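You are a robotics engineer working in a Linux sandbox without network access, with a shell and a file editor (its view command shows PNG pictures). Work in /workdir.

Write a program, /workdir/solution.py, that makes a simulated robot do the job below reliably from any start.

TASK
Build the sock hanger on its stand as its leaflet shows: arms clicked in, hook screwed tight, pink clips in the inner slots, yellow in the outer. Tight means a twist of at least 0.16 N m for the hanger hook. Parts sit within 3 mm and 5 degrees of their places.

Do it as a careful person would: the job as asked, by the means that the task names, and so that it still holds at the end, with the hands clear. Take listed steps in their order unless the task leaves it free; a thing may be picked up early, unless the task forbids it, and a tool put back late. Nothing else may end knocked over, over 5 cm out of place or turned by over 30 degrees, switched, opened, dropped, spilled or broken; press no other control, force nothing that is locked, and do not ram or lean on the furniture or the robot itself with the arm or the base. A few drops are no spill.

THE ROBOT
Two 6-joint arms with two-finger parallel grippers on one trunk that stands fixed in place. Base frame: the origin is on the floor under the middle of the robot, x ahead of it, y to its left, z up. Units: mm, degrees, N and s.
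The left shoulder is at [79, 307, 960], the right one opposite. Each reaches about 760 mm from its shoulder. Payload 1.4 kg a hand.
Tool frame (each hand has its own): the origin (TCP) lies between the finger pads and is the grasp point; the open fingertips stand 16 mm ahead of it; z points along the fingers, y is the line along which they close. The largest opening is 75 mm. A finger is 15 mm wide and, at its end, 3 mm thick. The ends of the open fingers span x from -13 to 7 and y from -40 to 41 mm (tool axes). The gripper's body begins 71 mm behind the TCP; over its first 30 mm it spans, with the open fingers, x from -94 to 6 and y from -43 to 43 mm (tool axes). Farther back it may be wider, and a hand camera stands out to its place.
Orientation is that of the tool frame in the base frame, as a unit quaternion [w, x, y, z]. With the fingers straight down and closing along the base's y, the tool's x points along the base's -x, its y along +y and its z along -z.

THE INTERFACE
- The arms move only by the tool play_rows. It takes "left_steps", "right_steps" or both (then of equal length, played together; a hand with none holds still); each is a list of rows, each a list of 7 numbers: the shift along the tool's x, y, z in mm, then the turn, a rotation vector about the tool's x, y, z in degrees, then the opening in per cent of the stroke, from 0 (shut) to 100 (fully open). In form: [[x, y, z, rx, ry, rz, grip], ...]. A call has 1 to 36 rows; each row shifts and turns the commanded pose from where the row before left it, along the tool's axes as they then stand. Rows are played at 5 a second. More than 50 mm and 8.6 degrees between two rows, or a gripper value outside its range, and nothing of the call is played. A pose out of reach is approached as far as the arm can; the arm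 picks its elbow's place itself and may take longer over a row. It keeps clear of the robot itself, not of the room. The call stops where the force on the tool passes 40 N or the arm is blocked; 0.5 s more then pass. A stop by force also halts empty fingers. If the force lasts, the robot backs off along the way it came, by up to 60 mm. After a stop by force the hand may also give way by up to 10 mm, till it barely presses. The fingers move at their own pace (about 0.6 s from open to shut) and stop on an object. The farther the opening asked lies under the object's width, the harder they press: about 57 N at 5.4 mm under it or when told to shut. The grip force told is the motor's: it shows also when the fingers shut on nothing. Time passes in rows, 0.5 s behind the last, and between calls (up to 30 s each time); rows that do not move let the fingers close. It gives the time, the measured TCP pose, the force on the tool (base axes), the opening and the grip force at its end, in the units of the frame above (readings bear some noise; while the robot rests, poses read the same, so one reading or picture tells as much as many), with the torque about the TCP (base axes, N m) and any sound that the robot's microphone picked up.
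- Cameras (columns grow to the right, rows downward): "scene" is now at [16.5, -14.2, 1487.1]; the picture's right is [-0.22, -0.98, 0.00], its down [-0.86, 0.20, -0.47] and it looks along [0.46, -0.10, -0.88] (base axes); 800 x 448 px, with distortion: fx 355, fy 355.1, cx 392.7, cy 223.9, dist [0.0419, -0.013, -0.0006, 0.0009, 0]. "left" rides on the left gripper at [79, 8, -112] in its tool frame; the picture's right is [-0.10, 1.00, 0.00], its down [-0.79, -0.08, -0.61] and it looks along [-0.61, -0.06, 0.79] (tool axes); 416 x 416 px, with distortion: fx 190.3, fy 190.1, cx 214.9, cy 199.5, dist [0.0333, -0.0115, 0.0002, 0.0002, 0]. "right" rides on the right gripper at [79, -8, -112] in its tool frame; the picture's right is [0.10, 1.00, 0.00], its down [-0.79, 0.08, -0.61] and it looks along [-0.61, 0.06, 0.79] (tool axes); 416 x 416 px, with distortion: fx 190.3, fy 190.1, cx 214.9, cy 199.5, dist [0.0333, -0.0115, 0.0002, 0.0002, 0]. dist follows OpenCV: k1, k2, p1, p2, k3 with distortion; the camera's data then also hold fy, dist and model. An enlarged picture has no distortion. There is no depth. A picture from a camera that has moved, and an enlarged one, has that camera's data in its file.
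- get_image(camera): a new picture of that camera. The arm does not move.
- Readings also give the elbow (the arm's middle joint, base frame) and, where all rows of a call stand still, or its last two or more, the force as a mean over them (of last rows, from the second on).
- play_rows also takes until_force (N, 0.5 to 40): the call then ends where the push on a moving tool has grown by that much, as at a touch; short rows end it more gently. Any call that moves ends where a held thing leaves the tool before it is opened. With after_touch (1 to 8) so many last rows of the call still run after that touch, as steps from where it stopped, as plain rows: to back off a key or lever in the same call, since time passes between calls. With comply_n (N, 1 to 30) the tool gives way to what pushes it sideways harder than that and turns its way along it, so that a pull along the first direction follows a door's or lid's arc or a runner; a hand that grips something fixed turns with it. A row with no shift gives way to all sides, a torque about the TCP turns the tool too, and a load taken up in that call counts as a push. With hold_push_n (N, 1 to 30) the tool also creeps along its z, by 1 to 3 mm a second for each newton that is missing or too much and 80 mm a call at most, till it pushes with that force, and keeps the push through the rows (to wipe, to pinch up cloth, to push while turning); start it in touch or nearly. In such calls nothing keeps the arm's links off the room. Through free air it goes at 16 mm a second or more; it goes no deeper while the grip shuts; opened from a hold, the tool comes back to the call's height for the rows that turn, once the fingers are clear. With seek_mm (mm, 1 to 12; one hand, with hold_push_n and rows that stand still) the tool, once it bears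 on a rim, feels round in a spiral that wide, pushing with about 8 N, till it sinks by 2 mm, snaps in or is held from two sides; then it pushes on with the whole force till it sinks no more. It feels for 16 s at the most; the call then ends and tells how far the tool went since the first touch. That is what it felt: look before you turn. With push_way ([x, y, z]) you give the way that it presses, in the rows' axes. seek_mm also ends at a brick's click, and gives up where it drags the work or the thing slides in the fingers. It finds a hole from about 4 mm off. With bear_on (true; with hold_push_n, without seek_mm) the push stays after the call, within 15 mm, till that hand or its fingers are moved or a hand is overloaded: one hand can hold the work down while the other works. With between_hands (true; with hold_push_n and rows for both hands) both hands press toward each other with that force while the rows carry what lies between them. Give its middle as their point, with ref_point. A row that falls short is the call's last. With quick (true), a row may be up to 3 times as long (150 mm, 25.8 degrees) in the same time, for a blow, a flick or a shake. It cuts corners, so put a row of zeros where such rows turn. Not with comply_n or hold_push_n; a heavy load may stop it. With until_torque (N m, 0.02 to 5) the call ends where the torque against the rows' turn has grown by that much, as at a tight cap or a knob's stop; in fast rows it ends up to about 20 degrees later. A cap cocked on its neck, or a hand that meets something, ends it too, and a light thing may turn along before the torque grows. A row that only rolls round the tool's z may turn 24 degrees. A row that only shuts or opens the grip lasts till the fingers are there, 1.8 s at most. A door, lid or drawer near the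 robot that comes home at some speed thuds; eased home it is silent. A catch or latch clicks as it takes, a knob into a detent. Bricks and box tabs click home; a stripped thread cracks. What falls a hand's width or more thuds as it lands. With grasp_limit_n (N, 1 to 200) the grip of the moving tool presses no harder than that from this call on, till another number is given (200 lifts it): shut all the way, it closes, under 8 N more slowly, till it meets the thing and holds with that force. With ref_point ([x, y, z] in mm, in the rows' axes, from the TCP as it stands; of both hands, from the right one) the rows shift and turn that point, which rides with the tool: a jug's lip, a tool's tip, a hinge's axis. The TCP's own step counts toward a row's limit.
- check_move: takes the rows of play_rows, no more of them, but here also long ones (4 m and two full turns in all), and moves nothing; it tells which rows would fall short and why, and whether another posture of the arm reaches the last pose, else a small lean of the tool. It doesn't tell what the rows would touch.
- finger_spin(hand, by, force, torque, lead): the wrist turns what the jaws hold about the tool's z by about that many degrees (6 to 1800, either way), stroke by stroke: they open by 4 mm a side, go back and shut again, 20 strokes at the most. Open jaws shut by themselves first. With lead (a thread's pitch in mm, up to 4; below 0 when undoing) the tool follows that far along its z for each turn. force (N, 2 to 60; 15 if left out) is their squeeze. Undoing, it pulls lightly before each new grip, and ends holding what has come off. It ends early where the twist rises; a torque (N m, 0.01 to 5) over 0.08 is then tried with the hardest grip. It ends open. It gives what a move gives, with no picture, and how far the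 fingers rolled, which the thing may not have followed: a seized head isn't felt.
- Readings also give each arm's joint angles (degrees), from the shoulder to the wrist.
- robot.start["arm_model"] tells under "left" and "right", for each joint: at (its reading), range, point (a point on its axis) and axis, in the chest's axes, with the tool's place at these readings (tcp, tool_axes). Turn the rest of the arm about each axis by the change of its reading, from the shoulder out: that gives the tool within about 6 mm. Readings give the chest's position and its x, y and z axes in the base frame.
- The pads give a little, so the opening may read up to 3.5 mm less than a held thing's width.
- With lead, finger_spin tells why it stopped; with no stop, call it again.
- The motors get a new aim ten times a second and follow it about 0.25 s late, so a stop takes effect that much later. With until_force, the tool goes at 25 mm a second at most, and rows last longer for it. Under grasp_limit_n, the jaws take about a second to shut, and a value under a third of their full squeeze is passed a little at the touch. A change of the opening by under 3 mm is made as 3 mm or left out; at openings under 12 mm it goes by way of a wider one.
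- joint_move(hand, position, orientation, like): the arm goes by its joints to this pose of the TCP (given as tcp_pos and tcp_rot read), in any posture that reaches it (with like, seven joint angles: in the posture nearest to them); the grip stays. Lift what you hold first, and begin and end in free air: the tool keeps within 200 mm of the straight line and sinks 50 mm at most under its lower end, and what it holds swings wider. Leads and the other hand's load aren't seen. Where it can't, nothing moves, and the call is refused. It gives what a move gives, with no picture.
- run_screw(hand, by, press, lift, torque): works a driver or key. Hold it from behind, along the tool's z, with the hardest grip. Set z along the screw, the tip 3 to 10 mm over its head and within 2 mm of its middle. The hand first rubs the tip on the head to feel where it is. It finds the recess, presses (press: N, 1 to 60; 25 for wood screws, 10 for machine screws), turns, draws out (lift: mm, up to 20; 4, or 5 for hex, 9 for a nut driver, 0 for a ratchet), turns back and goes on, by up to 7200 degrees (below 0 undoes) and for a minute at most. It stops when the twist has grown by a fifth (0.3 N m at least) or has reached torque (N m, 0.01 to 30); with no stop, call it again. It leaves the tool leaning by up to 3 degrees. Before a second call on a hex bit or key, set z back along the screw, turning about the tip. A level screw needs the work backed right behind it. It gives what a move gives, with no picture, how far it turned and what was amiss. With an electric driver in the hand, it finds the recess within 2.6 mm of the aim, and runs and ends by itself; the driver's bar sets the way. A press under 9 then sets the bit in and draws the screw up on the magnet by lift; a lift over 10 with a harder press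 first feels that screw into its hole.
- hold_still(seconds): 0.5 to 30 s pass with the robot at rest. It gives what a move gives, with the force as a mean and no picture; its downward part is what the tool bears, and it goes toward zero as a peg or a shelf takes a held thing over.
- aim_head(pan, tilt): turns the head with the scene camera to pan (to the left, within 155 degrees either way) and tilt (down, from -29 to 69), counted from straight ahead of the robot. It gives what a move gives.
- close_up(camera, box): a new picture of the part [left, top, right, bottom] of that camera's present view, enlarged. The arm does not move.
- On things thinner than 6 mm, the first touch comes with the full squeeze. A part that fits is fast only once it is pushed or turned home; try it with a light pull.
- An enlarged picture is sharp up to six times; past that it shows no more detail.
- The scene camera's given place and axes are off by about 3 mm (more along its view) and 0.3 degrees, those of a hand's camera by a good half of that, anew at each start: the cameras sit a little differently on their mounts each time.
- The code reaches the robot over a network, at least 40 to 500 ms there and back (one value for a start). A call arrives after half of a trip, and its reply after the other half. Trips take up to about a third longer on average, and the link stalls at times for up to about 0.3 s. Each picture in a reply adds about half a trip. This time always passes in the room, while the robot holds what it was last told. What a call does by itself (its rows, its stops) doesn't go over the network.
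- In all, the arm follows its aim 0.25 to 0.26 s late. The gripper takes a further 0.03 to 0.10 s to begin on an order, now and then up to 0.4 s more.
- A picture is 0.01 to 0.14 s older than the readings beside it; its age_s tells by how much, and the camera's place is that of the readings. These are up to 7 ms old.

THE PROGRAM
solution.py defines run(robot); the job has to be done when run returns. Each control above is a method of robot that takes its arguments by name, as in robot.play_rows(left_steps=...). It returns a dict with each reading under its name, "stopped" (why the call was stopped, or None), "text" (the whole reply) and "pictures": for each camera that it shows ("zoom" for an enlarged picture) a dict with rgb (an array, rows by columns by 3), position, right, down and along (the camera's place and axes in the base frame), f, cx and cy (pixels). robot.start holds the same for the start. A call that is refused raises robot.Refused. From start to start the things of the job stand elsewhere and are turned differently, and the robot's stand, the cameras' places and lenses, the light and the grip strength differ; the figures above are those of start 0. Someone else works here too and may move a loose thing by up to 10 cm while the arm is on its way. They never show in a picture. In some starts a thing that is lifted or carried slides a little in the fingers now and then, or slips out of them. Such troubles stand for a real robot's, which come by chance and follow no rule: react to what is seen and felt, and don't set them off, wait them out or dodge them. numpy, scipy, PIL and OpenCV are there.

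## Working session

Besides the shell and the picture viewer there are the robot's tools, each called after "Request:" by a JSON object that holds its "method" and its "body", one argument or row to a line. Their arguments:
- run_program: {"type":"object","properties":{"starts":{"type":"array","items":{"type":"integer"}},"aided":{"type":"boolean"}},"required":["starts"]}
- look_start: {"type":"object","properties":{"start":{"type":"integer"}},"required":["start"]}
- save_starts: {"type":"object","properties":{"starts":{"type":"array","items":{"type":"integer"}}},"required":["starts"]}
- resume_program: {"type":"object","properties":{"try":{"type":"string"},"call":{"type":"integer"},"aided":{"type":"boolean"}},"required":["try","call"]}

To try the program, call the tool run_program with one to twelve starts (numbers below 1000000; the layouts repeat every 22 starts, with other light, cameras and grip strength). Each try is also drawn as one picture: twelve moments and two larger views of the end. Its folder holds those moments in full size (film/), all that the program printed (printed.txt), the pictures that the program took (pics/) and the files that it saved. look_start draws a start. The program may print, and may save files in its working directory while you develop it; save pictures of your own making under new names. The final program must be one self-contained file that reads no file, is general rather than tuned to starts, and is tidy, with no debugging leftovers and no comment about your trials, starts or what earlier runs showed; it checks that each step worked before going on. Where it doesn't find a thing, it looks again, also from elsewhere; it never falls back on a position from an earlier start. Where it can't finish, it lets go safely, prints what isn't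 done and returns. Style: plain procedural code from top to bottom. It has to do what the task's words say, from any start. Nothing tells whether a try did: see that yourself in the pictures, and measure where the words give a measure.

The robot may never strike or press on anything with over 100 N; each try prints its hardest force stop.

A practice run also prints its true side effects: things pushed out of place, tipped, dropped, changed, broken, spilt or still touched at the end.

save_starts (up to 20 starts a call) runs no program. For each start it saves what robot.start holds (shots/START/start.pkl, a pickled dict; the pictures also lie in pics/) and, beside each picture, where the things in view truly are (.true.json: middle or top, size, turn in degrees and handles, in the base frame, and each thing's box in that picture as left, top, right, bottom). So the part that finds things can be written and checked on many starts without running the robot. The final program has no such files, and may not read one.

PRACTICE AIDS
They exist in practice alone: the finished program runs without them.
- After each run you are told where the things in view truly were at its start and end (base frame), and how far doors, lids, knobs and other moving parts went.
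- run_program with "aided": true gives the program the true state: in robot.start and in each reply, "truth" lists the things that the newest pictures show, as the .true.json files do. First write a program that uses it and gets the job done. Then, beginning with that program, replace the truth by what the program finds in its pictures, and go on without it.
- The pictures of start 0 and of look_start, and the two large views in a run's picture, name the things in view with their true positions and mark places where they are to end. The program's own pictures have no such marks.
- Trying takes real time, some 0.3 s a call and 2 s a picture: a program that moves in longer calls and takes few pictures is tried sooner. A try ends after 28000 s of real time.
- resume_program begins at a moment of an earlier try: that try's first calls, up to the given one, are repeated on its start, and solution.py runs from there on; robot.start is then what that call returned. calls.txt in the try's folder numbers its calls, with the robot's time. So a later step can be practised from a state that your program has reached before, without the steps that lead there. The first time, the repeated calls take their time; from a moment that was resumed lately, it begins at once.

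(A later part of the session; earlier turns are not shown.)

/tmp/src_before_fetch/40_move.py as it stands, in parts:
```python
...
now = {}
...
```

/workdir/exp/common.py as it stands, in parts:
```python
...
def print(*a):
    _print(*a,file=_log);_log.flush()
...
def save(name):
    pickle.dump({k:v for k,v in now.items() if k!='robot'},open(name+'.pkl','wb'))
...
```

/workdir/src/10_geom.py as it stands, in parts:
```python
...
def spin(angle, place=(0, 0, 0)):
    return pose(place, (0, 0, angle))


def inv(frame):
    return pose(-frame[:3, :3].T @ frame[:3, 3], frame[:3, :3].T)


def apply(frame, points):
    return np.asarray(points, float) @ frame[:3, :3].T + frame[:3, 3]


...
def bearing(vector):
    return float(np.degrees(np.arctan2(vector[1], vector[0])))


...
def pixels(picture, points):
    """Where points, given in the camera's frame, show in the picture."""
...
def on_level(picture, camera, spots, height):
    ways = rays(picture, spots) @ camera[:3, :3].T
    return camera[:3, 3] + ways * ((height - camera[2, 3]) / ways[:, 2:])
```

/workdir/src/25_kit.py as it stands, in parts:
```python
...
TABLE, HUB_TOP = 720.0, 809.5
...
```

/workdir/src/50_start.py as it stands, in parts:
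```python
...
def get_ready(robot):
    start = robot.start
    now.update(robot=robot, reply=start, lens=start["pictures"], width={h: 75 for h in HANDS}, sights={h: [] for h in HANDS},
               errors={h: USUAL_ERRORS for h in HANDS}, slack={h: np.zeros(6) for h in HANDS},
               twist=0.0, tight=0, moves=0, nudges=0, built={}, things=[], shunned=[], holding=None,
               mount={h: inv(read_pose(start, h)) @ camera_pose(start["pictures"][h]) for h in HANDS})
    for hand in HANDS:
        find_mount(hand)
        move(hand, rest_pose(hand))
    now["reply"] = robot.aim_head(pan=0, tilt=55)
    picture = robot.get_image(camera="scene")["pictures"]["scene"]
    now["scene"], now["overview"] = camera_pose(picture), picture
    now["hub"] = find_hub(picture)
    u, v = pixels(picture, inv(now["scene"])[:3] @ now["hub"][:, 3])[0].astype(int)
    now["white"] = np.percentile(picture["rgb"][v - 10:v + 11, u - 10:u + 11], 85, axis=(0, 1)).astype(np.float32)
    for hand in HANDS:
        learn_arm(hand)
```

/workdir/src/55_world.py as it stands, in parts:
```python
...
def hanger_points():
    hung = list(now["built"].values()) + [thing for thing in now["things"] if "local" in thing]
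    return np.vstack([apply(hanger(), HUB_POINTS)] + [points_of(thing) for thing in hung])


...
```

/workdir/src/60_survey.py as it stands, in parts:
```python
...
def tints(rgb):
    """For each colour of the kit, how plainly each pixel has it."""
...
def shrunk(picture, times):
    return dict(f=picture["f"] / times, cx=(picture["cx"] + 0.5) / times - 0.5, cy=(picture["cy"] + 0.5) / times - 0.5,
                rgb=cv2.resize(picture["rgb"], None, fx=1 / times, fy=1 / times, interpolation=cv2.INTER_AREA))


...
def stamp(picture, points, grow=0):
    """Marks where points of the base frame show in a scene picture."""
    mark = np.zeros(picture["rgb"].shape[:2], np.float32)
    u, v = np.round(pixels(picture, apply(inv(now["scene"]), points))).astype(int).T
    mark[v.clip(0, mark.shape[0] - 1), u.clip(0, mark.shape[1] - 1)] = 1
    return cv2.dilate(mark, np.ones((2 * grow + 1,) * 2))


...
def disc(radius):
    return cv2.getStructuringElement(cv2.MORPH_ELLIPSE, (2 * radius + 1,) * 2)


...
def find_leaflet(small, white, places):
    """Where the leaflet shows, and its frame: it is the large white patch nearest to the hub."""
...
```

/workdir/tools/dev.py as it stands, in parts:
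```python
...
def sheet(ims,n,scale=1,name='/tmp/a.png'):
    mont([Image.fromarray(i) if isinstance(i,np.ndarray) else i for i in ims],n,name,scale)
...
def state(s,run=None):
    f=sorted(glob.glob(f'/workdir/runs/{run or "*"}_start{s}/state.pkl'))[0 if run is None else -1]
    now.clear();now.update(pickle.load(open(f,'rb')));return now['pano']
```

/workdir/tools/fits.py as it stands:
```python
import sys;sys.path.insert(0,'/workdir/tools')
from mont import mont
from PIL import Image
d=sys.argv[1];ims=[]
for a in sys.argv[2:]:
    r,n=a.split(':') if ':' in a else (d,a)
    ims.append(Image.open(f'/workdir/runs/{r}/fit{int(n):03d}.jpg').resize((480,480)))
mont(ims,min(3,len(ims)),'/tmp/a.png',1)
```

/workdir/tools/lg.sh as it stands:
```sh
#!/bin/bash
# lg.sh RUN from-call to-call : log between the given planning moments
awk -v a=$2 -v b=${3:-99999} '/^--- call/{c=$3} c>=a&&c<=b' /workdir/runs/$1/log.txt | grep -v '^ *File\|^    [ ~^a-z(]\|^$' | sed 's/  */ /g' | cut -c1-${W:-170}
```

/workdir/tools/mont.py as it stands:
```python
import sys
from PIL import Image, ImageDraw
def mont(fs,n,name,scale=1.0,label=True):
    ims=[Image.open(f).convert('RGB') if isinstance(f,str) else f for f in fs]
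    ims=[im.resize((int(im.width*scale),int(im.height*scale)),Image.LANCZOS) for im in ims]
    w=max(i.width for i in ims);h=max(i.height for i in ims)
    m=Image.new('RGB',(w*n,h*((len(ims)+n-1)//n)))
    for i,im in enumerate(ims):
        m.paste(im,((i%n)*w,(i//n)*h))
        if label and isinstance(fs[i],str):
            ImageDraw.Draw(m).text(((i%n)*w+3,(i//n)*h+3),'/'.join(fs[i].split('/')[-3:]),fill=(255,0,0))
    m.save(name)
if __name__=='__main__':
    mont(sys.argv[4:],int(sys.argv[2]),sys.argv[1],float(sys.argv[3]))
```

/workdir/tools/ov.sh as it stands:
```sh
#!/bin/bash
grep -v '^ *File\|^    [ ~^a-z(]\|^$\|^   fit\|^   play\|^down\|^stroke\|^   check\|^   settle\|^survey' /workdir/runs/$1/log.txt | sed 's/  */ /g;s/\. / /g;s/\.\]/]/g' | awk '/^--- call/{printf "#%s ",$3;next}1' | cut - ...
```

View /tmp/a.png

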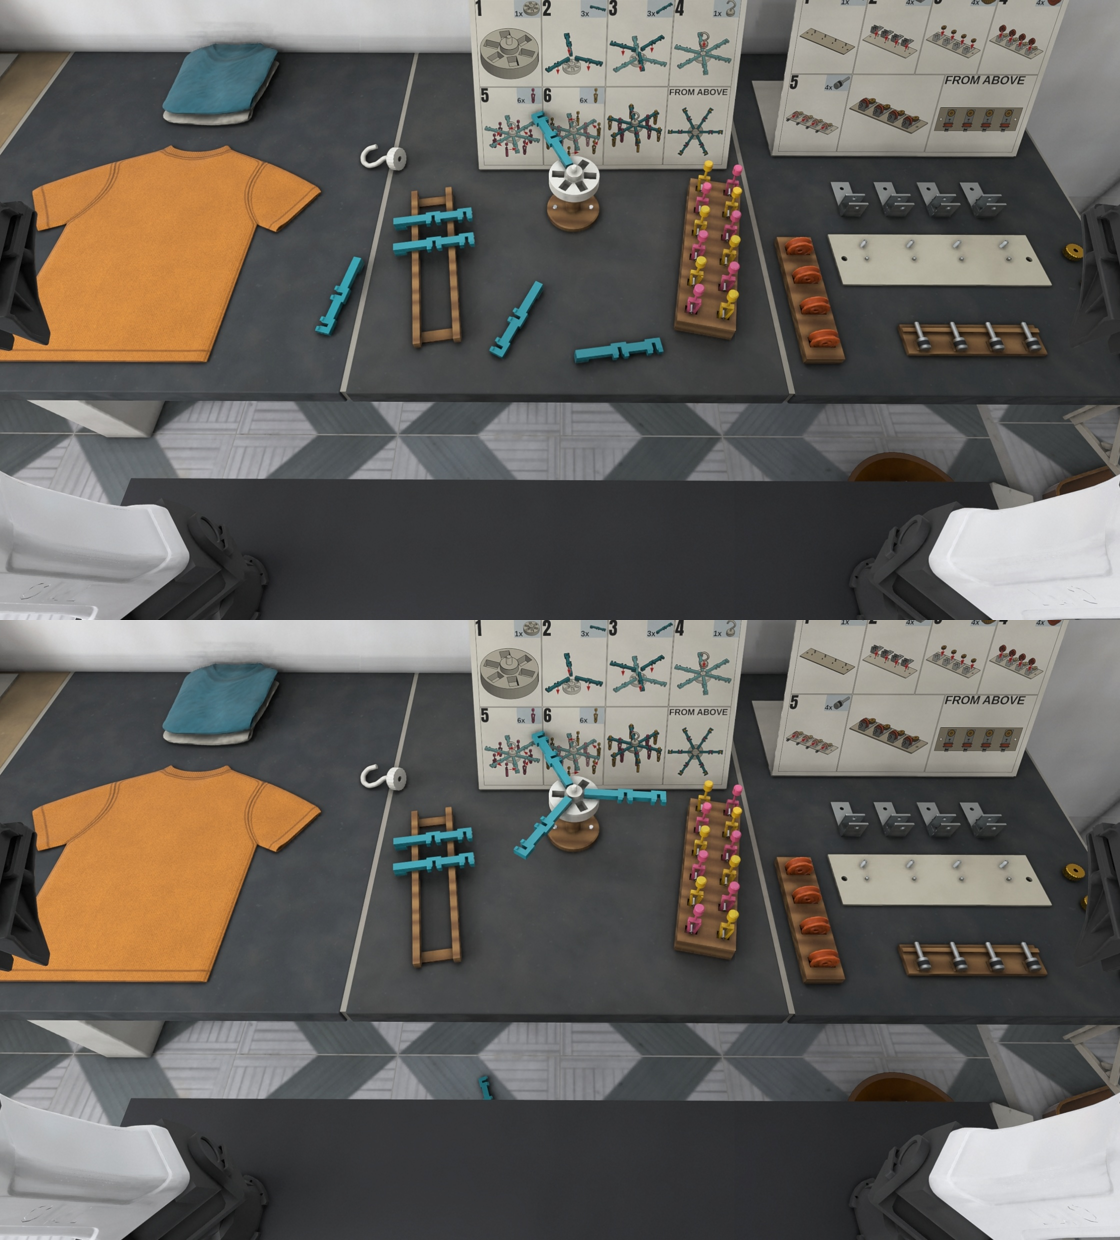

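```bash
cd /workdir; cat > /tmp/pg.py <<'E'
import re,glob
import numpy as np
rows=[]
for f in sorted(glob.glob('/workdir/runs/03[0-9]_*/log.txt')):
    L=open(f).read().split('\n')
    for i,l in enumerate(L):
        if l.startswith('down'):
            v=re.findall(r'\[([^\]]*)\]',l);W=np.array(v[0].split(),float);d=np.array(v[1].split(),float)
            try:
                p=[x for x in L[i+1:i+6] if 'into_pocket' in x][0];W2=np.array(re.findall(r'\[([^\]]*)\]',p)[0].split(),float)
                g=[x for x in L[i+1:i+7] if x.startswith('peg')]
                rows.append((round(W2[2]-W[2]+d[2],1),float(re.findall(r'\[([^\]]*)\]',g[0])[0].split()[2]) if g else -99))
            except IndexError:pass
print(sorted(rows))
E
python3 /tmp/pg.py; W=170 tools/lg.sh 037_start10 0 163 | tail -32 | grep -v check;  W=170 tools/lg.sh 037_start10 308 346 | grep -v check
```

```text
[(np.float64(-4.3), -99), (np.float64(-3.6), -99), (np.float64(-3.1), 0.73), (np.float64(-3.1), 0.87), (np.float64(-2.9), 0.44), (np.float64(-2.8), -99), (np.float64(-2.8), 0.85), (np.float64(-2.7), 1.12), (np.float64(-2.6), 0.7), (np.float64(-2.4), 0.86), (np.float64(-2.3), 1.26), (np.float64(-2.2), -99), (np.float64(-2.2), -99), (np.float64(-2.2), -99), (np.float64(-2.2), -99), (np.float64(-2.2), 0.25), (np.float64(-2.2), 0.31), (np.float64(-2.2), 1.13), (np.float64(-2.1), 0.92), (np.float64(-2.1), 1.01), (np.float64(-2.0), -99), (np.float64(-2.0), 0.75), (np.float64(-2.0), 1.05), (np.float64(-1.9), 1.4), (np.float64(-1.8), -99), (np.float64(-1.7), -99), (np.float64(-1.7), 0.61), (np.float64(-1.7), 1.09), (np.float64(-1.6), -99), (np.float64(-1.6), -99), (np.float64(-1.5), -99), (np.float64(-1.5), -99), (np.float64(-1.5), 1.07), (np.float64(-1.4), -99), (np.float64(-1.4), -99), (np.float64(-1.4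), 0.73), (np.float64(-1.4), 0.74), (np.float64(-1.4), 0.9), (np.float64(-1.4), 1.04), (np.float64(-1.3), -99), (np.float64(-1.3), -99), (np.float64(-1.3), -99), (np.float64(-1.2), -99), (np.float64(-1.2), -99), (np.float64(-1.2), 0.42), (np.float64(-1.2), 0.55), (np.float64(-1.2), 0.72), (np.float64(-1.2), 1.14), (np.float64(-1.1), -99), (np.float64(-1.1), 0.68), (np.float64(-1.1), 1.23), (np.float64(-1.0), 0.5), (np.float64(-0.9), -99), (np.float64(-0.9), -99), (np.float64(-0.7), -99), (np.float64(-0.7), -99), (np.float64(-0.6), -99), (np.float64(-0.6), 0.89), (np.float64(-0.5), -99), (np.float64(-0.4), -99), (np.float64(-0.4), 0.77), (np.float64(-0.3), 1.32), (np.float64(-0.2), -99), (np.float64(0.1), -99), (np.float64(0.1), 1.98), (np.float64(0.2), -99), (np.float64(1.0), -99), (np.float64(1.4), 2.03), (np.float64(2.2), -99), (np.float64(4.6), 9.07), (np.float64(5.6), -99), (np.float64(5.8), 7.95), (np.float64(5.9), -99), (np.float64(6.0), -99), (np.float64(6.5), -99), (np.float64(6.5), -99), (np.float64(6.7), -99), (np.float64(6.9), 9.25), (np.float64(7.0), -99), (np.float64(7.2), -99)]
 fit 6 find l 0.96 432 [ 1.28 0.45 -1.68 0.34 -0.84 -0.33]
 fit 7 find l 0.95 367 [ 2.7 -0.4 -2.12 -0.02 -0.25 -0.23]
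 fit 8 in_hand l 0.12 116 [-0.45 -1.52 -1.12 0.03 0.12 0.39]
 fit 9 in_hand l 0.59 69 [ 7.15 -5.91 13.99 26.88 24.19 7.2 ]
 fit 10 in_hand l 0.38 78 [-1.37 0.27 -0.55 -1.19 -0.59 0.11]
 fit 11 in_hand l 0.33 139 [-5.44 2.15 10.4 26.82 22.14 -0.37]
SETBACK the arm part is not seen in the fingers
 leaflet 1.0 512 [71.73 2. -3.22 -0. 0. 0.02]
survey [('arm', [284.0, -22.0, 733.0], 5), ('arm', [386.0, -51.0, 733.0], 6), ('arm', [610.0, 146.0, 738.0], 1), ('arm', [491.0, 228.0, 738.0], 0), ('arm', [531.0, 201.0,
block -14.5 [0. 0. 0.]
 leaflet 1.0 512 [71.73 2. -3.22 -0. 0. 0.02]
survey [('arm', [284.0, -22.0, 733.0], 5), ('arm', [386.0, -51.0, 733.0], 6), ('arm', [610.0, 146.0, 738.0], 1), ('arm', [491.0, 228.0, 738.0], 0), ('arm', [531.0, 201.0,
block 4.1 [-13.69 0.01 2.77]
--- call 163 real 254
253.0 arm table [610. 146. 738.] right -> pocket ('arm', 4) 5 -255 55 [1.0, 0.1, 0.1, 0.2, 2.6, 1.0]
 fit 12 find r 0.82 262 [ 0.52 -0.69 -0.68 -0.71 -0.03 0.01]
 fit 13 find r 0.78 197 [-0.28 0.31 0.42 0.04 0.06 0.09]
 fit 14 in_hand r 0.45 69 [ 1.12 1.15 1.55 -1.66 -0.45 0.03]
 fit 15 in_hand r 0.81 122 [ 5.92 0.63 -10.49 -1.22 -27.26 -0.82]
 fit 16 in_hand r 0.75 73 [-0.9 -0.82 0.29 0.31 0.21 0.42]
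 fit 17 see_hub r 0.99 191 [-1.25 2. 0.17 0.09 0.28 0.52]
 settle 5 [-1.36 -1.86 -0.65 0.13 0.07 -0.24] 7
 fit 18 see_hub r 0.99 185 [-1.69 -0.23 0.39 0.23 0.29 0.43]
 settle 5 [-1.05 -0.64 -0.52 -0.13 0.02 -0.01] 5
down r t 307.3 [ 525.79 -157.42 828.1 ] [-2.04 2.7 3.45 1.07 0.52 -0.18] F [-1.3 -0.1 2.9] op 10.6 
 play#195 into_pocket 10 r t 309.6 [ 525.68 -156.99 824.43] F [ 4.5 -4.6 12.2] op 10.6 
 fit 19 see_hub r 0.53 105 [-4.97 -2.24 1.06 0.18 0.92 -0.03]
 fit 20 see_hub r 0.54 106 [-5.08 -2.23 1.27 0.18 1.18 -7.97]
SETBACK the hand's camera does not make out the hub
 leaflet 1.0 512 [71.73 2. -3.22 -0. 0. 0.02]
survey [('arm', [455.0, -268.0, 733.0], 5), ('arm', [284.0, -22.0, 733.0], 5), ('arm', [386.0, -51.0, 733.0], 6), ('arm', [571.0, 173.0, 737.0], 0), ('arm', [491.0, 228.0
block 4.1 [0. 0. 0.]
--- call 308 real 398
462.9 hook table [696. -23. 740.] right -> table None via 43 52 [1.0, 37.9]
 fit 39 find r 0.69 97 [ 0.92 0.71 2.21 -0.52 -0.67 -0.36]
 fit 40 find r 0.54 96 [-2.53 -1.15 -1.14 0.33 -0.06 0.38]
SETBACK the hook part is not where it was seen
 leaflet 0.99 512 [71.74 2. -3.22 -0. 0. 0.03]
survey [('arm', [284.0, -22.0, 733.0], 5), ('arm', [386.0, -51.0, 733.0], 6), ('arm', [570.0, 173.0, 737.0], 0), ('arm', [531.0, 201.0, 737.0], 0), ('hook', [696.0, -23.0
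block 4.1 [0. 0. 0.]
--- call 329 real 440
501.9 hook table [696. -23. 740.] right -> table None via 43 52 [1.0, 43.9]
 fit 41 find r 0.49 152 [-1.04 0.61 3.21 -1.53 8.26 1.04]
SETBACK the hook part is not where it was seen
 leaflet 0.99 512 [71.74 2.01 -3.22 -0. 0. 0.03]
survey [('arm', [284.0, -22.0, 733.0], 5), ('arm', [386.0, -51.0, 733.0], 6), ('arm', [571.0, 173.0, 737.0], 0), ('arm', [531.0, 201.0, 737.0], 0), ('hook', [696.0, -23.0
block 4.1 [0. 0. 0.]
--- call 346 real 479
545.1 hook table [696. -23. 740.] right -> table None via 43 52 [1.0, 49.8]
 fit 42 find r 0.65 99 [-1.06 -0.04 0.86 -0.7 0.24 0.07]
 fit 43 find r 0.61 96 [-0.45 -0.16 0.62 -0.17 -0.18 0.12]
 fit 44 in_hand r 0.38 73 [ 1.75 -2.2 -0.21 -0.14 0.03 0.08]
 fit 45 in_hand r 0.59 71 [ 3.75 -4.81 3.08 -24.25 -20.98 0.18]
 play#362 travel r t 594.9 [ 414.98 -371.06 783.96] F [-0.1 1.3 -0.2] op 36.2 stopped in row 8 (right hand): the arm was blocked; the commanded pose is now the measured o
SETBACK the right hand met something on its way
 leaflet 0.99 512 [76.47 2. -3.27 -0. 0. 0.02]
survey [('arm', [284.0, -22.0, 733.0], 5), ('arm', [386.0, -51.0, 733.0], 6), ('arm', [570.0, 173.0, 737.0], 0), ('arm', [531.0, 201.0, 737.0], 0), ('hook', [445.0, -297.
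block 4.1 [0. 0. 0.]
```

```bash
cd /workdir; python3 tools/fits.py 037_start10 7 9 11 13 15 19 41 43 45
```

```text
(no output)
```

View /tmp/a.png

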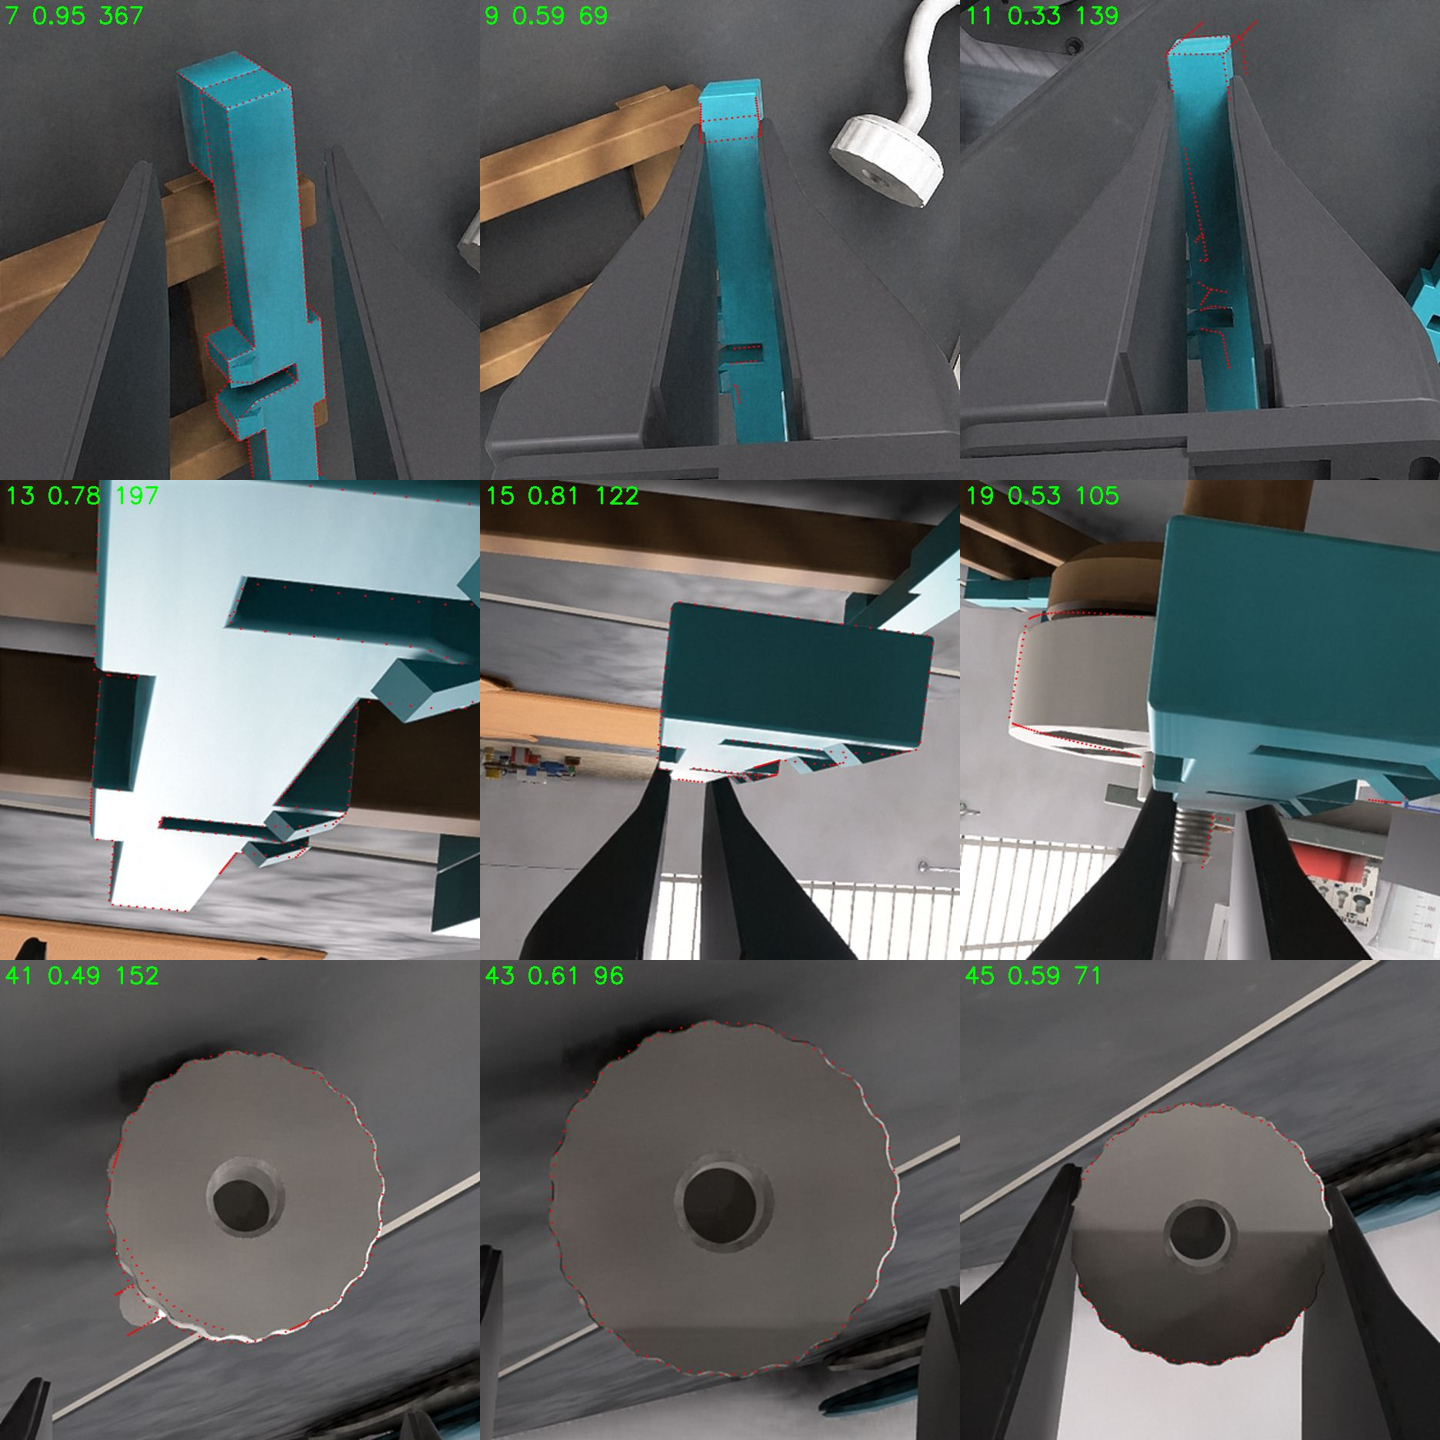

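```bash
cd /workdir; for s in 2 16; do echo == $s; tools/ov.sh 037_start$s | grep -v "^ leaflet\|^block\|^peg" | tail -32 | cut -c1-120; done; python3 -c "
from PIL import Image
a=Image.open('runs/037_start10/pano0378.jpg').resize((1120,620));a.save('/tmp/a.png')"; grep "play#362" runs/037_start10/log.txt
```

```text
== 2
#66 93.6 arm table [413 100 736] left -> table None via 40 19 [11.1, 17.6, 0.2, 0.0, 5.5, 5.5]
#86 136.2 arm table [537 175 736] left -> table None via 0 19 [4.1, 10.7, 0.2, 0.0, 5.5, 5.5]
#106 170.6 arm table [454 125 737] left -> table None via -140 6 [4.1, 10.7, 0.2, 0.0, 5.5, 5.4]
#126 201.5 arm table [301 111 732] right -> pocket ('arm', 0) 30 40 [4.1, 10.7, 0.2, 0.0, 5.5, 5.4]
#164 263.6 arm table [330 50 736] right -> pocket ('arm', 4) 5 -270 45 [0.2, 5.5]
#198 310.4 arm table [371 75 737] right -> pocket ('arm', 2) -30 45 [0.2]
#231 357.6 arm table [ 344 -119 733] right -> pocket ('arm', 5) -31 50 [11.3, 1.0, 5.5]
#283 435.4 arm table [458 169 733] right -> pocket ('arm', 3) 30 30 [17.6, 1.0]
#318 485.1 hook table [662 98 719] left -> table None via -100 45 [14.6, 7.3]
#341 533.6 arm table [495 150 737] left -> table None via 20 19 [14.6]
#362 563.1 arm table [348 215 733] right -> pocket ('arm', 1) 3 86 50 [7.6]
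#414 634.9 hook table [356 142 720] right -> stud ('hook', 0) 57 40 [0.1]
screwing right 50 -35 80
SETBACK the hook is not seen on the stud
screwing right 50 -35 80
#680 1073.4 pink hole [ 431 -205 800] right -> slot ('pink', 5) 50 50 [inf, 0.3, 0.0, 0.0, 0.1, 2.3]
seat [-0.37 1.36 0.26 -2.48 0.7 -1.08] -1.3781155164628167 0.82 4.182752641151687
#711 1120.4 pink hole [ 344 -192 799] left -> slot ('pink', 1) -36 50 [inf, 0.3, 0.0, 0.0, 0.1]
seat [-0.01 2.1 0.55 -1.7 2.48 -0.24] 2.097463178154807 0.84 2.3437982413242526
#748 1178.0 pink hole [ 518 -218 800] right -> slot ('pink', 4) 2 40 [inf, 0.1, 0.0, 0.1]
seat [-0.73 -0.15 0.94 -0.84 -0.13 -0.98] 0.13702586097410208 0.85 4.81957729598158
#780 1223.7 pink hole [ 555 -268 800] right -> slot ('pink', 2) 65 35 [inf, 0.1, 0.0]
seat [ 0.96 0.79 1.02 -1.58 -0.4 0.03] 0.8005057258291911 0.83 2.522345368456981
#808 1259.9 pink hole [ 468 -255 800] right -> slot ('pink', 3) 12 25 [inf, 0.0]
seat [-0.55 -2.12 0.04 -0.69 -1.42 -0.17] 2.125682555207027 0.82 5.102823855204786
#837 SETBACK no way was found to bring a pink part to its place
#849 SETBACK no way was found to bring a pink part to its place
#858 SETBACK no way was found to bring a pink part to its place
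#867 SETBACK no way was found to bring a pink part to its place
#876 SETBACK no way was found to bring a pink part to its place
#885 SETBACK no way was found to bring a pink part to its place
LEFT ['1 pink part(s) not in place', '6 yellow part(s) not in place']
== 16
#97 134.9 arm table [517 203 738] left -> table None via -60 19 [11.0, 9.5, 0.0, 0.0, 0.3, 4.2]
#118 175.0 arm table [ 323 -135 734] right -> pocket ('arm', 0) 30 30 [4.0, 5.6, 0.0, 0.0, 0.3, 4.2]
#155 232.6 arm table [289 123 737] right -> pocket ('arm', 4) 90 45 [0.0, 0.3]
#192 278.9 arm table [380 155 738] right -> pocket ('arm', 2) -30 30 [0.0]
#227 324.4 arm table [335 139 737] right -> table None via -80 26 [10.8, 1.0, 4.2]
#247 356.9 arm table [ 316 -333 731] left -> pocket ('arm', 1) 3 -89 45 [3.8, 1.0, 4.2]
#287 415.6 arm table [426 171 737] left -> table None via -100 19 [8.0, 4.2]
#306 442.1 arm table [ 313 -125 735] right -> pocket ('arm', 3) 29 25 [1.0, 4.2]
#335 487.7 arm table [472 187 737] left -> pocket ('arm', 5) -30 45 [4.2]
#384 549.0 hook table [649 105 740] left -> table None via 40 32 [24.7]
#408 597.7 hook table [407 268 741] left -> table None via 30 50 [9.8]
#430 637.8 hook table [302 199 718] right -> stud ('hook', 0) 60 30 [0.0]
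screwing right 40 -40 90
#722 1075.8 pink hole [ 436 -293 799] right -> slot ('pink', 3) via 19 25 [12.2, 0.3, 0.0, 0.0, 0.0, 0.1]
seat [ 4.14 -0.04 0.65 -1.06 -2.59 -0.54] 3.5974915831711205 0.44 3.3115034328887756
SETBACK a clip is not seen in its slot
#768 1130.5 pink slot [ 488 -105 818] left -> slot ('pink', 0) -47 55 [4.6, 0.1, 0.0, 0.0, 0.0, 0.2]
SETBACK the pink part is not where it was seen
#784 1155.7 pink slot [ 488 -105 818] left -> slot ('pink', 0) -47 55 [10.6, 0.1, 0.0, 0.0, 0.0, 0.2]
SETBACK the pink part is not where it was seen
#800 1184.2 pink slot [ 488 -105 818] right -> slot ('pink', 2) via 3 30 [11.6, 0.1, 0.0, 0.0, 0.0, 0.2]
SETBACK the pink part is not where it was seen
#815 1206.1 pink slot [ 488 -105 818] left -> slot ('pink', 2) via -77 35 [11.6, 0.1, 0.0, 0.0, 0.0, 0.2]
SETBACK the pink part is not where it was seen
#830 1232.8 pink slot [ 488 -105 818] right -> slot ('pink', 2) via -7 35 [11.6, 0.1, 0.0, 0.0, 0.0, 0.2]
SETBACK the pink part is not where it was seen
LEFT ['6 pink part(s) not in place', '6 yellow part(s) not in place']
   play#362 travel  r t 594.9 [ 414.98 -371.06  783.96]  F [-0.1  1.3 -0.2] op 36.2 stopped in row 8 (right hand): the arm was blocked; the commanded pose is now the measured one ['the right forearm leant on something, up to 12 N', 'stopped in row 8 (right hand): the arm was blocked; the commanded pose is now the measured one']
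```

View /tmp/a.png

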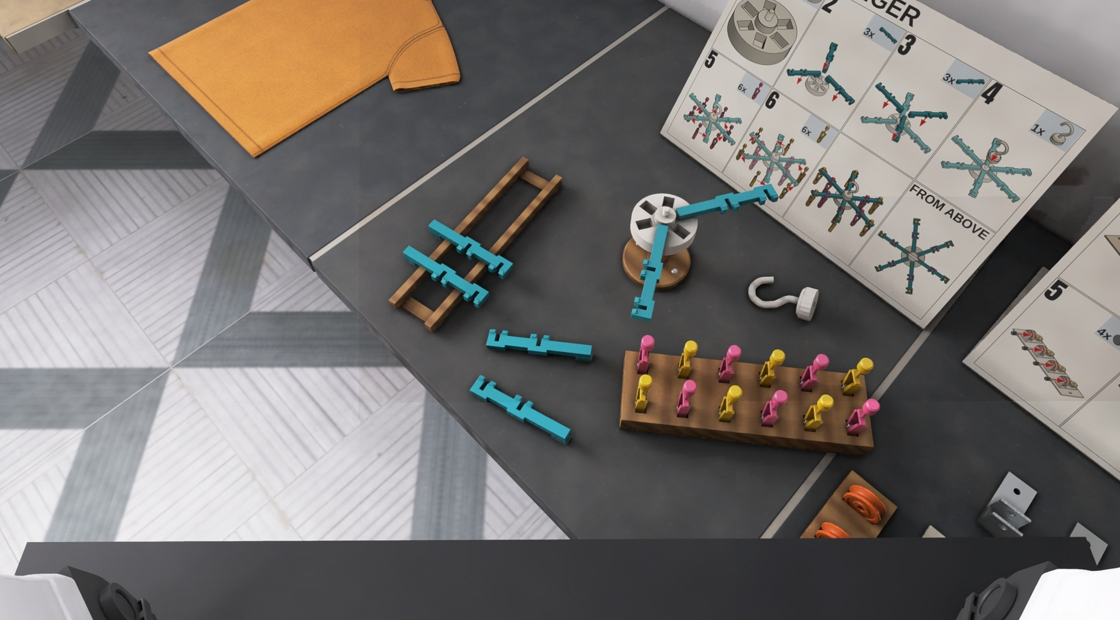

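```bash
cd /workdir; cat tools/p7.py; cat tools/lf.py | head -30; ls /tmp/sv*.pkl | wc -l; ls shots | tr '\n' ' '
```

```text
t0=__import__('time').time()
exec(open('/workdir/tools/dev.py').read())
print('load',round(time.time()-t0,1),len(hand_points(30)[0]))
def prep(s):
    c=f'/tmp/sv{s}.pkl'
    if os.path.exists(c):now.clear();now.update(pickle.load(open(c,'rb')));return
    f=glob.glob(f'runs/03[56]_start{s}/ready*')
    if f:now.clear();now.update(pickle.load(open(f[0],'rb')))
    else:
        f=sorted(glob.glob(f'runs/033_start{s}/at*.pkl'))
        if f:
            now.clear();now.update(pickle.load(open(f[0],'rb')));g=[g for g in sorted(glob.glob(f'runs/033_start{s}/pano*')) if g[-8:-4]<=f[0][-8:-4]][-1]
            P=dict(f=4*now['lens']['scene']['f'],cx=1120.,cy=460.,rgb=cv2.imread(g)[:,:,::-1].copy())
        else:
            P=state(s);v=pixels(P,apply(inv(now['scene']),now['hub'][:3,3]))[0].astype(int)
            now['white']=np.percentile(P['rgb'][v[1]-40:v[1]+40,v[0]-40:v[0]+40].reshape(-1,3),85,axis=0).astype(np.float32)
        now.update(twist=0.0, built={}, things=[], shunned=[], holding=None, nudges=0, ground=ConvexHull(now['hub'][:2,3]+circle(250,16)))
        globals().update(panorama=lambda:P,park=lambda h:0);survey()
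    if 'table' not in now:
        w=now['clutter'][:109*77].reshape(77,109,3);d=w[-1,0]-w[0,0];now['table']=max((now['hub']@spin(30+60*k) for k in range(6)),key=lambda f:f[:3,0]@d)
    if clearance(now['block'])<-8:
        d=now['block'][:3,0]*np.sign(now['block'][:3,0]@(now['block']-now['hub'])[:3,3])*(3-clearance(now['block']));now['block']=pose(d)@now['block']
        for t in now['things']:
            if t['site']=='hole':t['frame']=pose(d)@t['frame']
    pickle.dump({k:v for k,v in now.items() if k not in('pano',)},open(c,'wb'))
def desc(T):return '%.0f/%.0f'%(bearing(T[:3,1])-90,np.degrees(np.arctan2(-T[2,0],-T[2,2])))
if __name__=='__main__':
  for s in map(int,sys.argv[2:]):
    prep(s);print('=== layout',s,now['hub'][:2,3],len(now['things']));t0=time.time()
    for _ in range(5):
        mv=[(*fetch_move(t),t) for t in stranded()]
        if not mv:break
        if min(m[0] for m in mv)==np.inf:print('NO FETCH',len(mv));break
        c,hand,G,F,t=min(mv,key=lambda m:m[0]);print('fetch',round(c,1),t['kind'],t['frame'][:2,3].round(),hand,apply(G,(0,0,12)).round(),(t['frame']@G)[2,1:3],'->',F[:2,3].round(),round(lean(F)),(F@G)[2,1:3],round(time.time()-t0));t['frame']=F
    for kind in COUNTS:
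        for n in range(20):
            if not open_goals(kind):break
            try:thing,hand,G,stop,slant=choose(kind)
            except Trouble as e:print('TROUBLE',e);break
            final='bound' not in stop;L=now.pop('log')
            if not final or max(L)>9 or kind=='hook':print(L,thing['kind'],thing['site'],frame_of(thing)[:2,3].round(0),hand[0],desc(frame_of(thing)@G),'->',stop.get('name',stop['frame'][:2,3].round(0)),desc(stop['frame']@G),slant or '','' if final else 'VIA')
            now['things']=[t for t in now['things'] if t is not thing]
            if final:now['built'][stop['name']]=stop
            else:now['things'].append(stop)
        if kind==sys.argv[1]:break
    print(round(time.time()-t0),'s')
exec(open('/workdir/tools/dev.py').read())
ims=[]
for s in map(int,sys.argv[1:]):
    P=state(s);v=pixels(P,apply(inv(now['scene']),now['hub'][:3,3]))[0].astype(int)
    now['white']=np.percentile(P['rgb'][v[1]-40:v[1]+40,v[0]-40:v[0]+40].reshape(-1,3),85,axis=0).astype(np.float32)
    now.update(twist=0.0, built={}, things=[])
    small=shrunk(P,3);tint=tints(small['rgb']);height,width=tint['arm'].shape
    places = on_level(small, now["scene"], np.indices((width, height)).T.reshape(-1, 2), TABLE).reshape(height, width, 3)
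    hg=stamp(small,hanger_points(),2);t0=time.time()
    lf,wall=find_leaflet(small,tint['hook']*(1-hg),places)
    print(s,round(time.time()-t0,1),wall[:,2].min(),wall[:,2].max(),from_hub(wall).min())
    im=small['rgb'].copy()
    for u in pixels(small,apply(inv(now['scene']),wall[::7])):cv2.circle(im,tuple(int(v) for v in u),0,(255,0,0),-1)
    ims.append(im[:300,70:680])
sheet(ims,3,1)
10
0 1 10 11 12 13 14 15 16 17 18 19 2 20 21 3 4 5 6 7 8 9 
```

```bash
cd /workdir; cat > /tmp/m.py <<'E'
exec(open('/workdir/tools/dev.py').read())
ims=[]
for s in range(22):
    state(s);im=now['overview']['rgb'][10:330,130:730].copy();cv2.putText(im,str(s),(5,40),0,1.4,(255,0,0),3);ims.append(cv2.resize(im,(375,200),interpolation=cv2.INTER_AREA))
sheet(ims,4,1)
E
python3 /tmp/m.py
```

```text
Traceback (most recent call last):
  File "/tmp/m.py", line 4, in <module>
    state(s);im=now['overview']['rgb'][10:330,130:730].copy();cv2.putText(im,str(s),(5,40),0,1.4,(255,0,0),3);ims.append(cv2.resize(im,(375,200),interpolation=cv2.INTER_AREA))
                ~~~^^^^^^^^^^^^
KeyError: 'overview'
```

View /tmp/a.png

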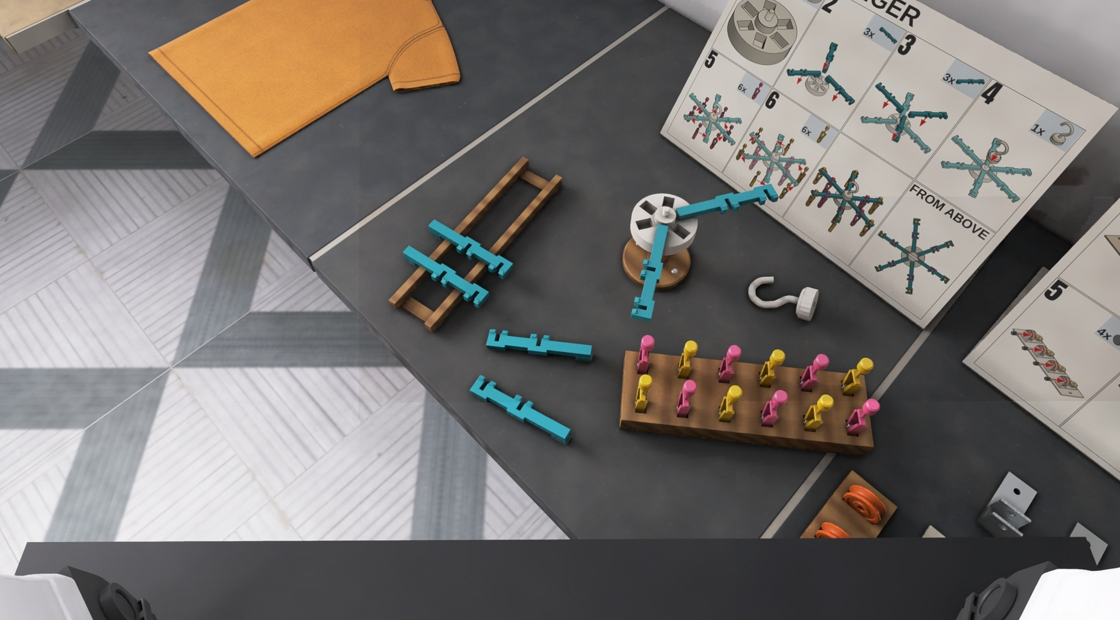

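```bash
cd /workdir; cat > /tmp/m.py <<'E'
exec(open('/workdir/tools/dev.py').read())
ims=[]
for s in range(22):
    P=state(s);im=cv2.resize(P['rgb'][:1000],(375,167),interpolation=cv2.INTER_AREA);cv2.putText(im,str(s),(5,30),0,1,(255,0,0),2);ims.append(im)
sheet(ims,4,1)
E
python3 /tmp/m.py && echo ok
```

```text
Traceback (most recent call last):
  File "/tmp/m.py", line 4, in <module>
    P=state(s);im=cv2.resize(P['rgb'][:1000],(375,167),interpolation=cv2.INTER_AREA);cv2.putText(im,str(s),(5,30),0,1,(255,0,0),2);ims.append(im)
  File "<string>", line 54, in state
IndexError: list index out of range
```

```bash
cd /workdir; cat > /tmp/m.py <<'E'
exec(open('/workdir/tools/dev.py').read())
ims=[]
for s in range(22):
    f=sorted(glob.glob(f'runs/*_start{s}/pano0*.jpg'))
    try:rgb=state(s)['rgb']
    except IndexError:rgb=cv2.imread(f[0])[:,:,::-1]
    im=cv2.resize(rgb[:1000],(375,167),interpolation=cv2.INTER_AREA);cv2.putText(im,str(s),(5,30),0,1,(255,0,0),2);ims.append(im)
sheet(ims,4,1)
E
python3 /tmp/m.py && echo ok
```

```text
ok
```

View /tmp/a.png

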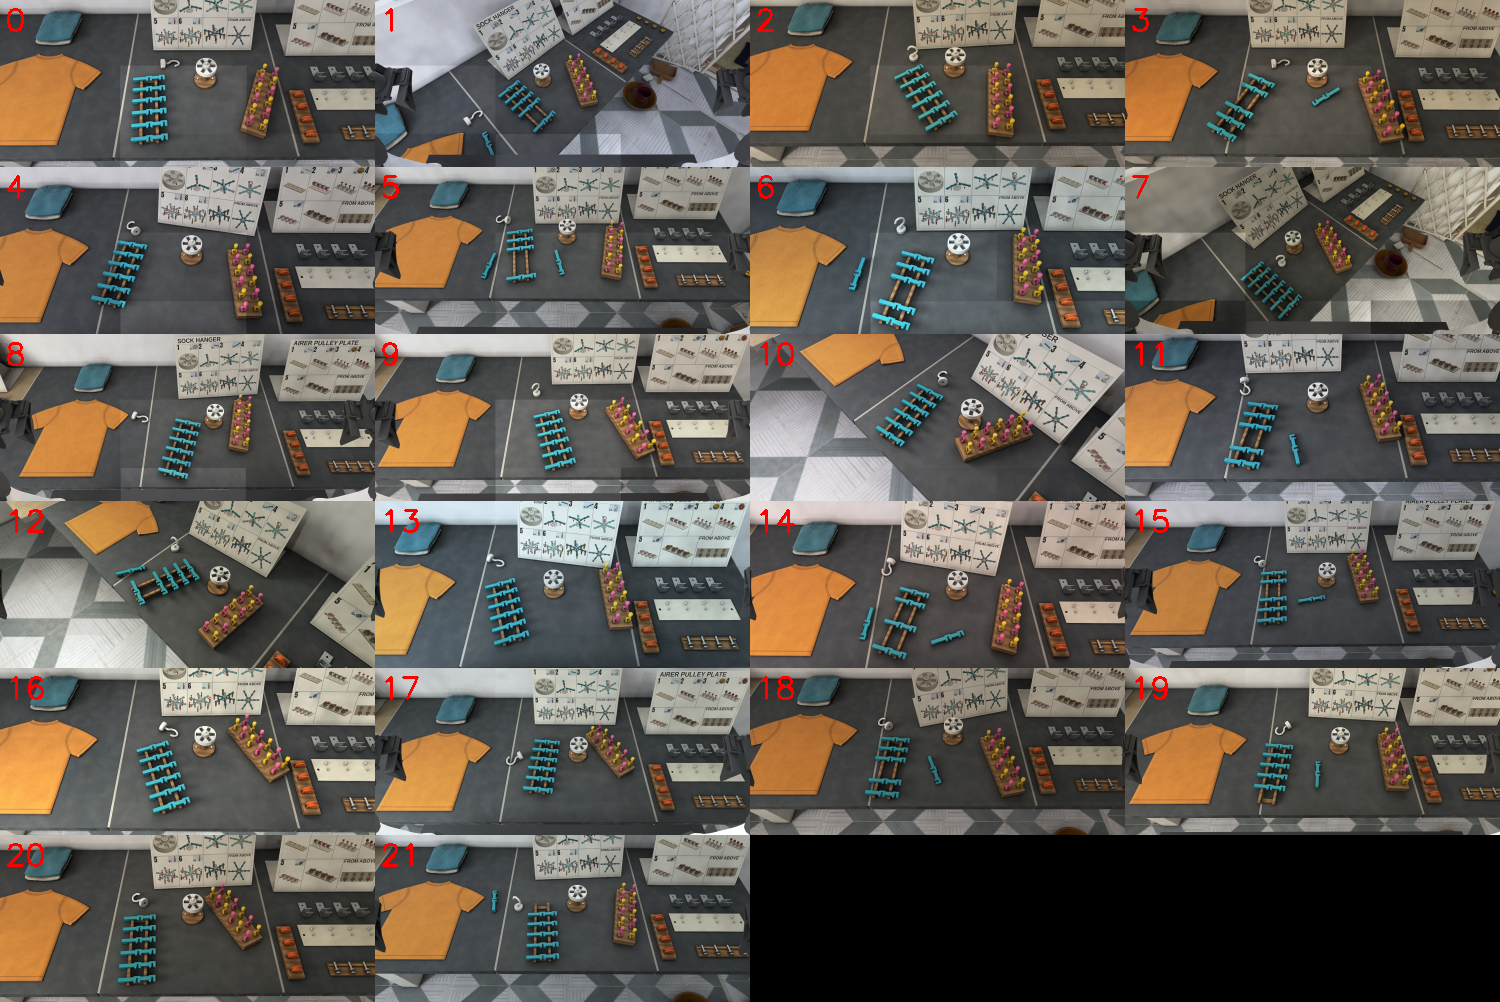

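```bash
cd /workdir; cat > /tmp/m.py <<'E'
exec(open('/workdir/tools/dev.py').read())
for s in range(22):
    try:P=state(s)
    except IndexError:continue
    v=pixels(P,apply(inv(now['scene']),now['hub'][:3,3]))[0].astype(int)
    now['white']=np.percentile(P['rgb'][v[1]-40:v[1]+40,v[0]-40:v[0]+40].reshape(-1,3),85,axis=0).astype(np.float32)
    now.update(twist=0.0, built={}, things=[])
    small=shrunk(P,3);tint=tints(small['rgb']);height,width=tint['arm'].shape
    places = on_level(small, now["scene"], np.indices((width, height)).T.reshape(-1, 2), TABLE).reshape(height, width, 3)
    hg=stamp(small,hanger_points(),2);pr=print;print=lambda *a:0
    lf,easel=find_leaflet(small,tint['hook']*(1-hg),places);print=pr
    T=max((now["hub"] @ spin(30 + 60 * k) for k in range(6)), key=lambda frame: frame[:3, 0] @ easel[:3, 1])
    large = cv2.morphologyEx(cv2.morphologyEx((tint['hook'] > 0.5).astype(np.uint8), cv2.MORPH_CLOSE, disc(5)), cv2.MORPH_OPEN, disc(14))
    L=apply(inv(T),places.reshape(-1,3)).reshape(places.shape);m=(large>0)&(lf==0)&(L[...,1]<-330)&(L[...,1]>-600)&(L[...,0]>50)&(L[...,0]<400)
    print(s,'table',T[:2,3].round(),round(bearing(T[:3,0])),'ours',apply(inv(T),easel[:3,3])[:2].round(),round(bearing((inv(T)@easel)[:3,1])),'other',L[m][:,0].min().round() if m.any() else None,L[m&(L[...,0]<260)][:,1].max(initial=-999).round())
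E
python3 /tmp/m.py
```

```text
0 table [555. -69.] 0 ours [156.   4.] 0 other 123.0 -347.0
1 table [548.  99.] 45 ours [131. -87.] 1 other 122.0 -360.0
2 table [605. -69.] 0 ours [125. -51.] 4 other 123.0 -348.0
3 table [556. -19.] 0 ours [179.  91.] 0 other 124.0 -348.0
4 table [508. -15.] 0 ours [142. -64.] -10 other 122.0 -361.0
5 table [606. -20.] 0 ours [ 94. -55.] 0 other 126.0 -360.0
6 table [514. -72.] 0 ours [122. -53.] 1 other 124.0 -357.0
7 table [545.  92.] 45 ours [156. -58.] 5 other 120.0 -360.0
8 table [ 506. -125.] 0 ours [159. -45.] 4 other 125.0 -350.0
9 table [560. -73.] 0 ours [183. -90.] 1 other 125.0 -352.0
10 table [ 520. -121.] -45 ours [162. -71.] -3 other 121.0 -346.0
```

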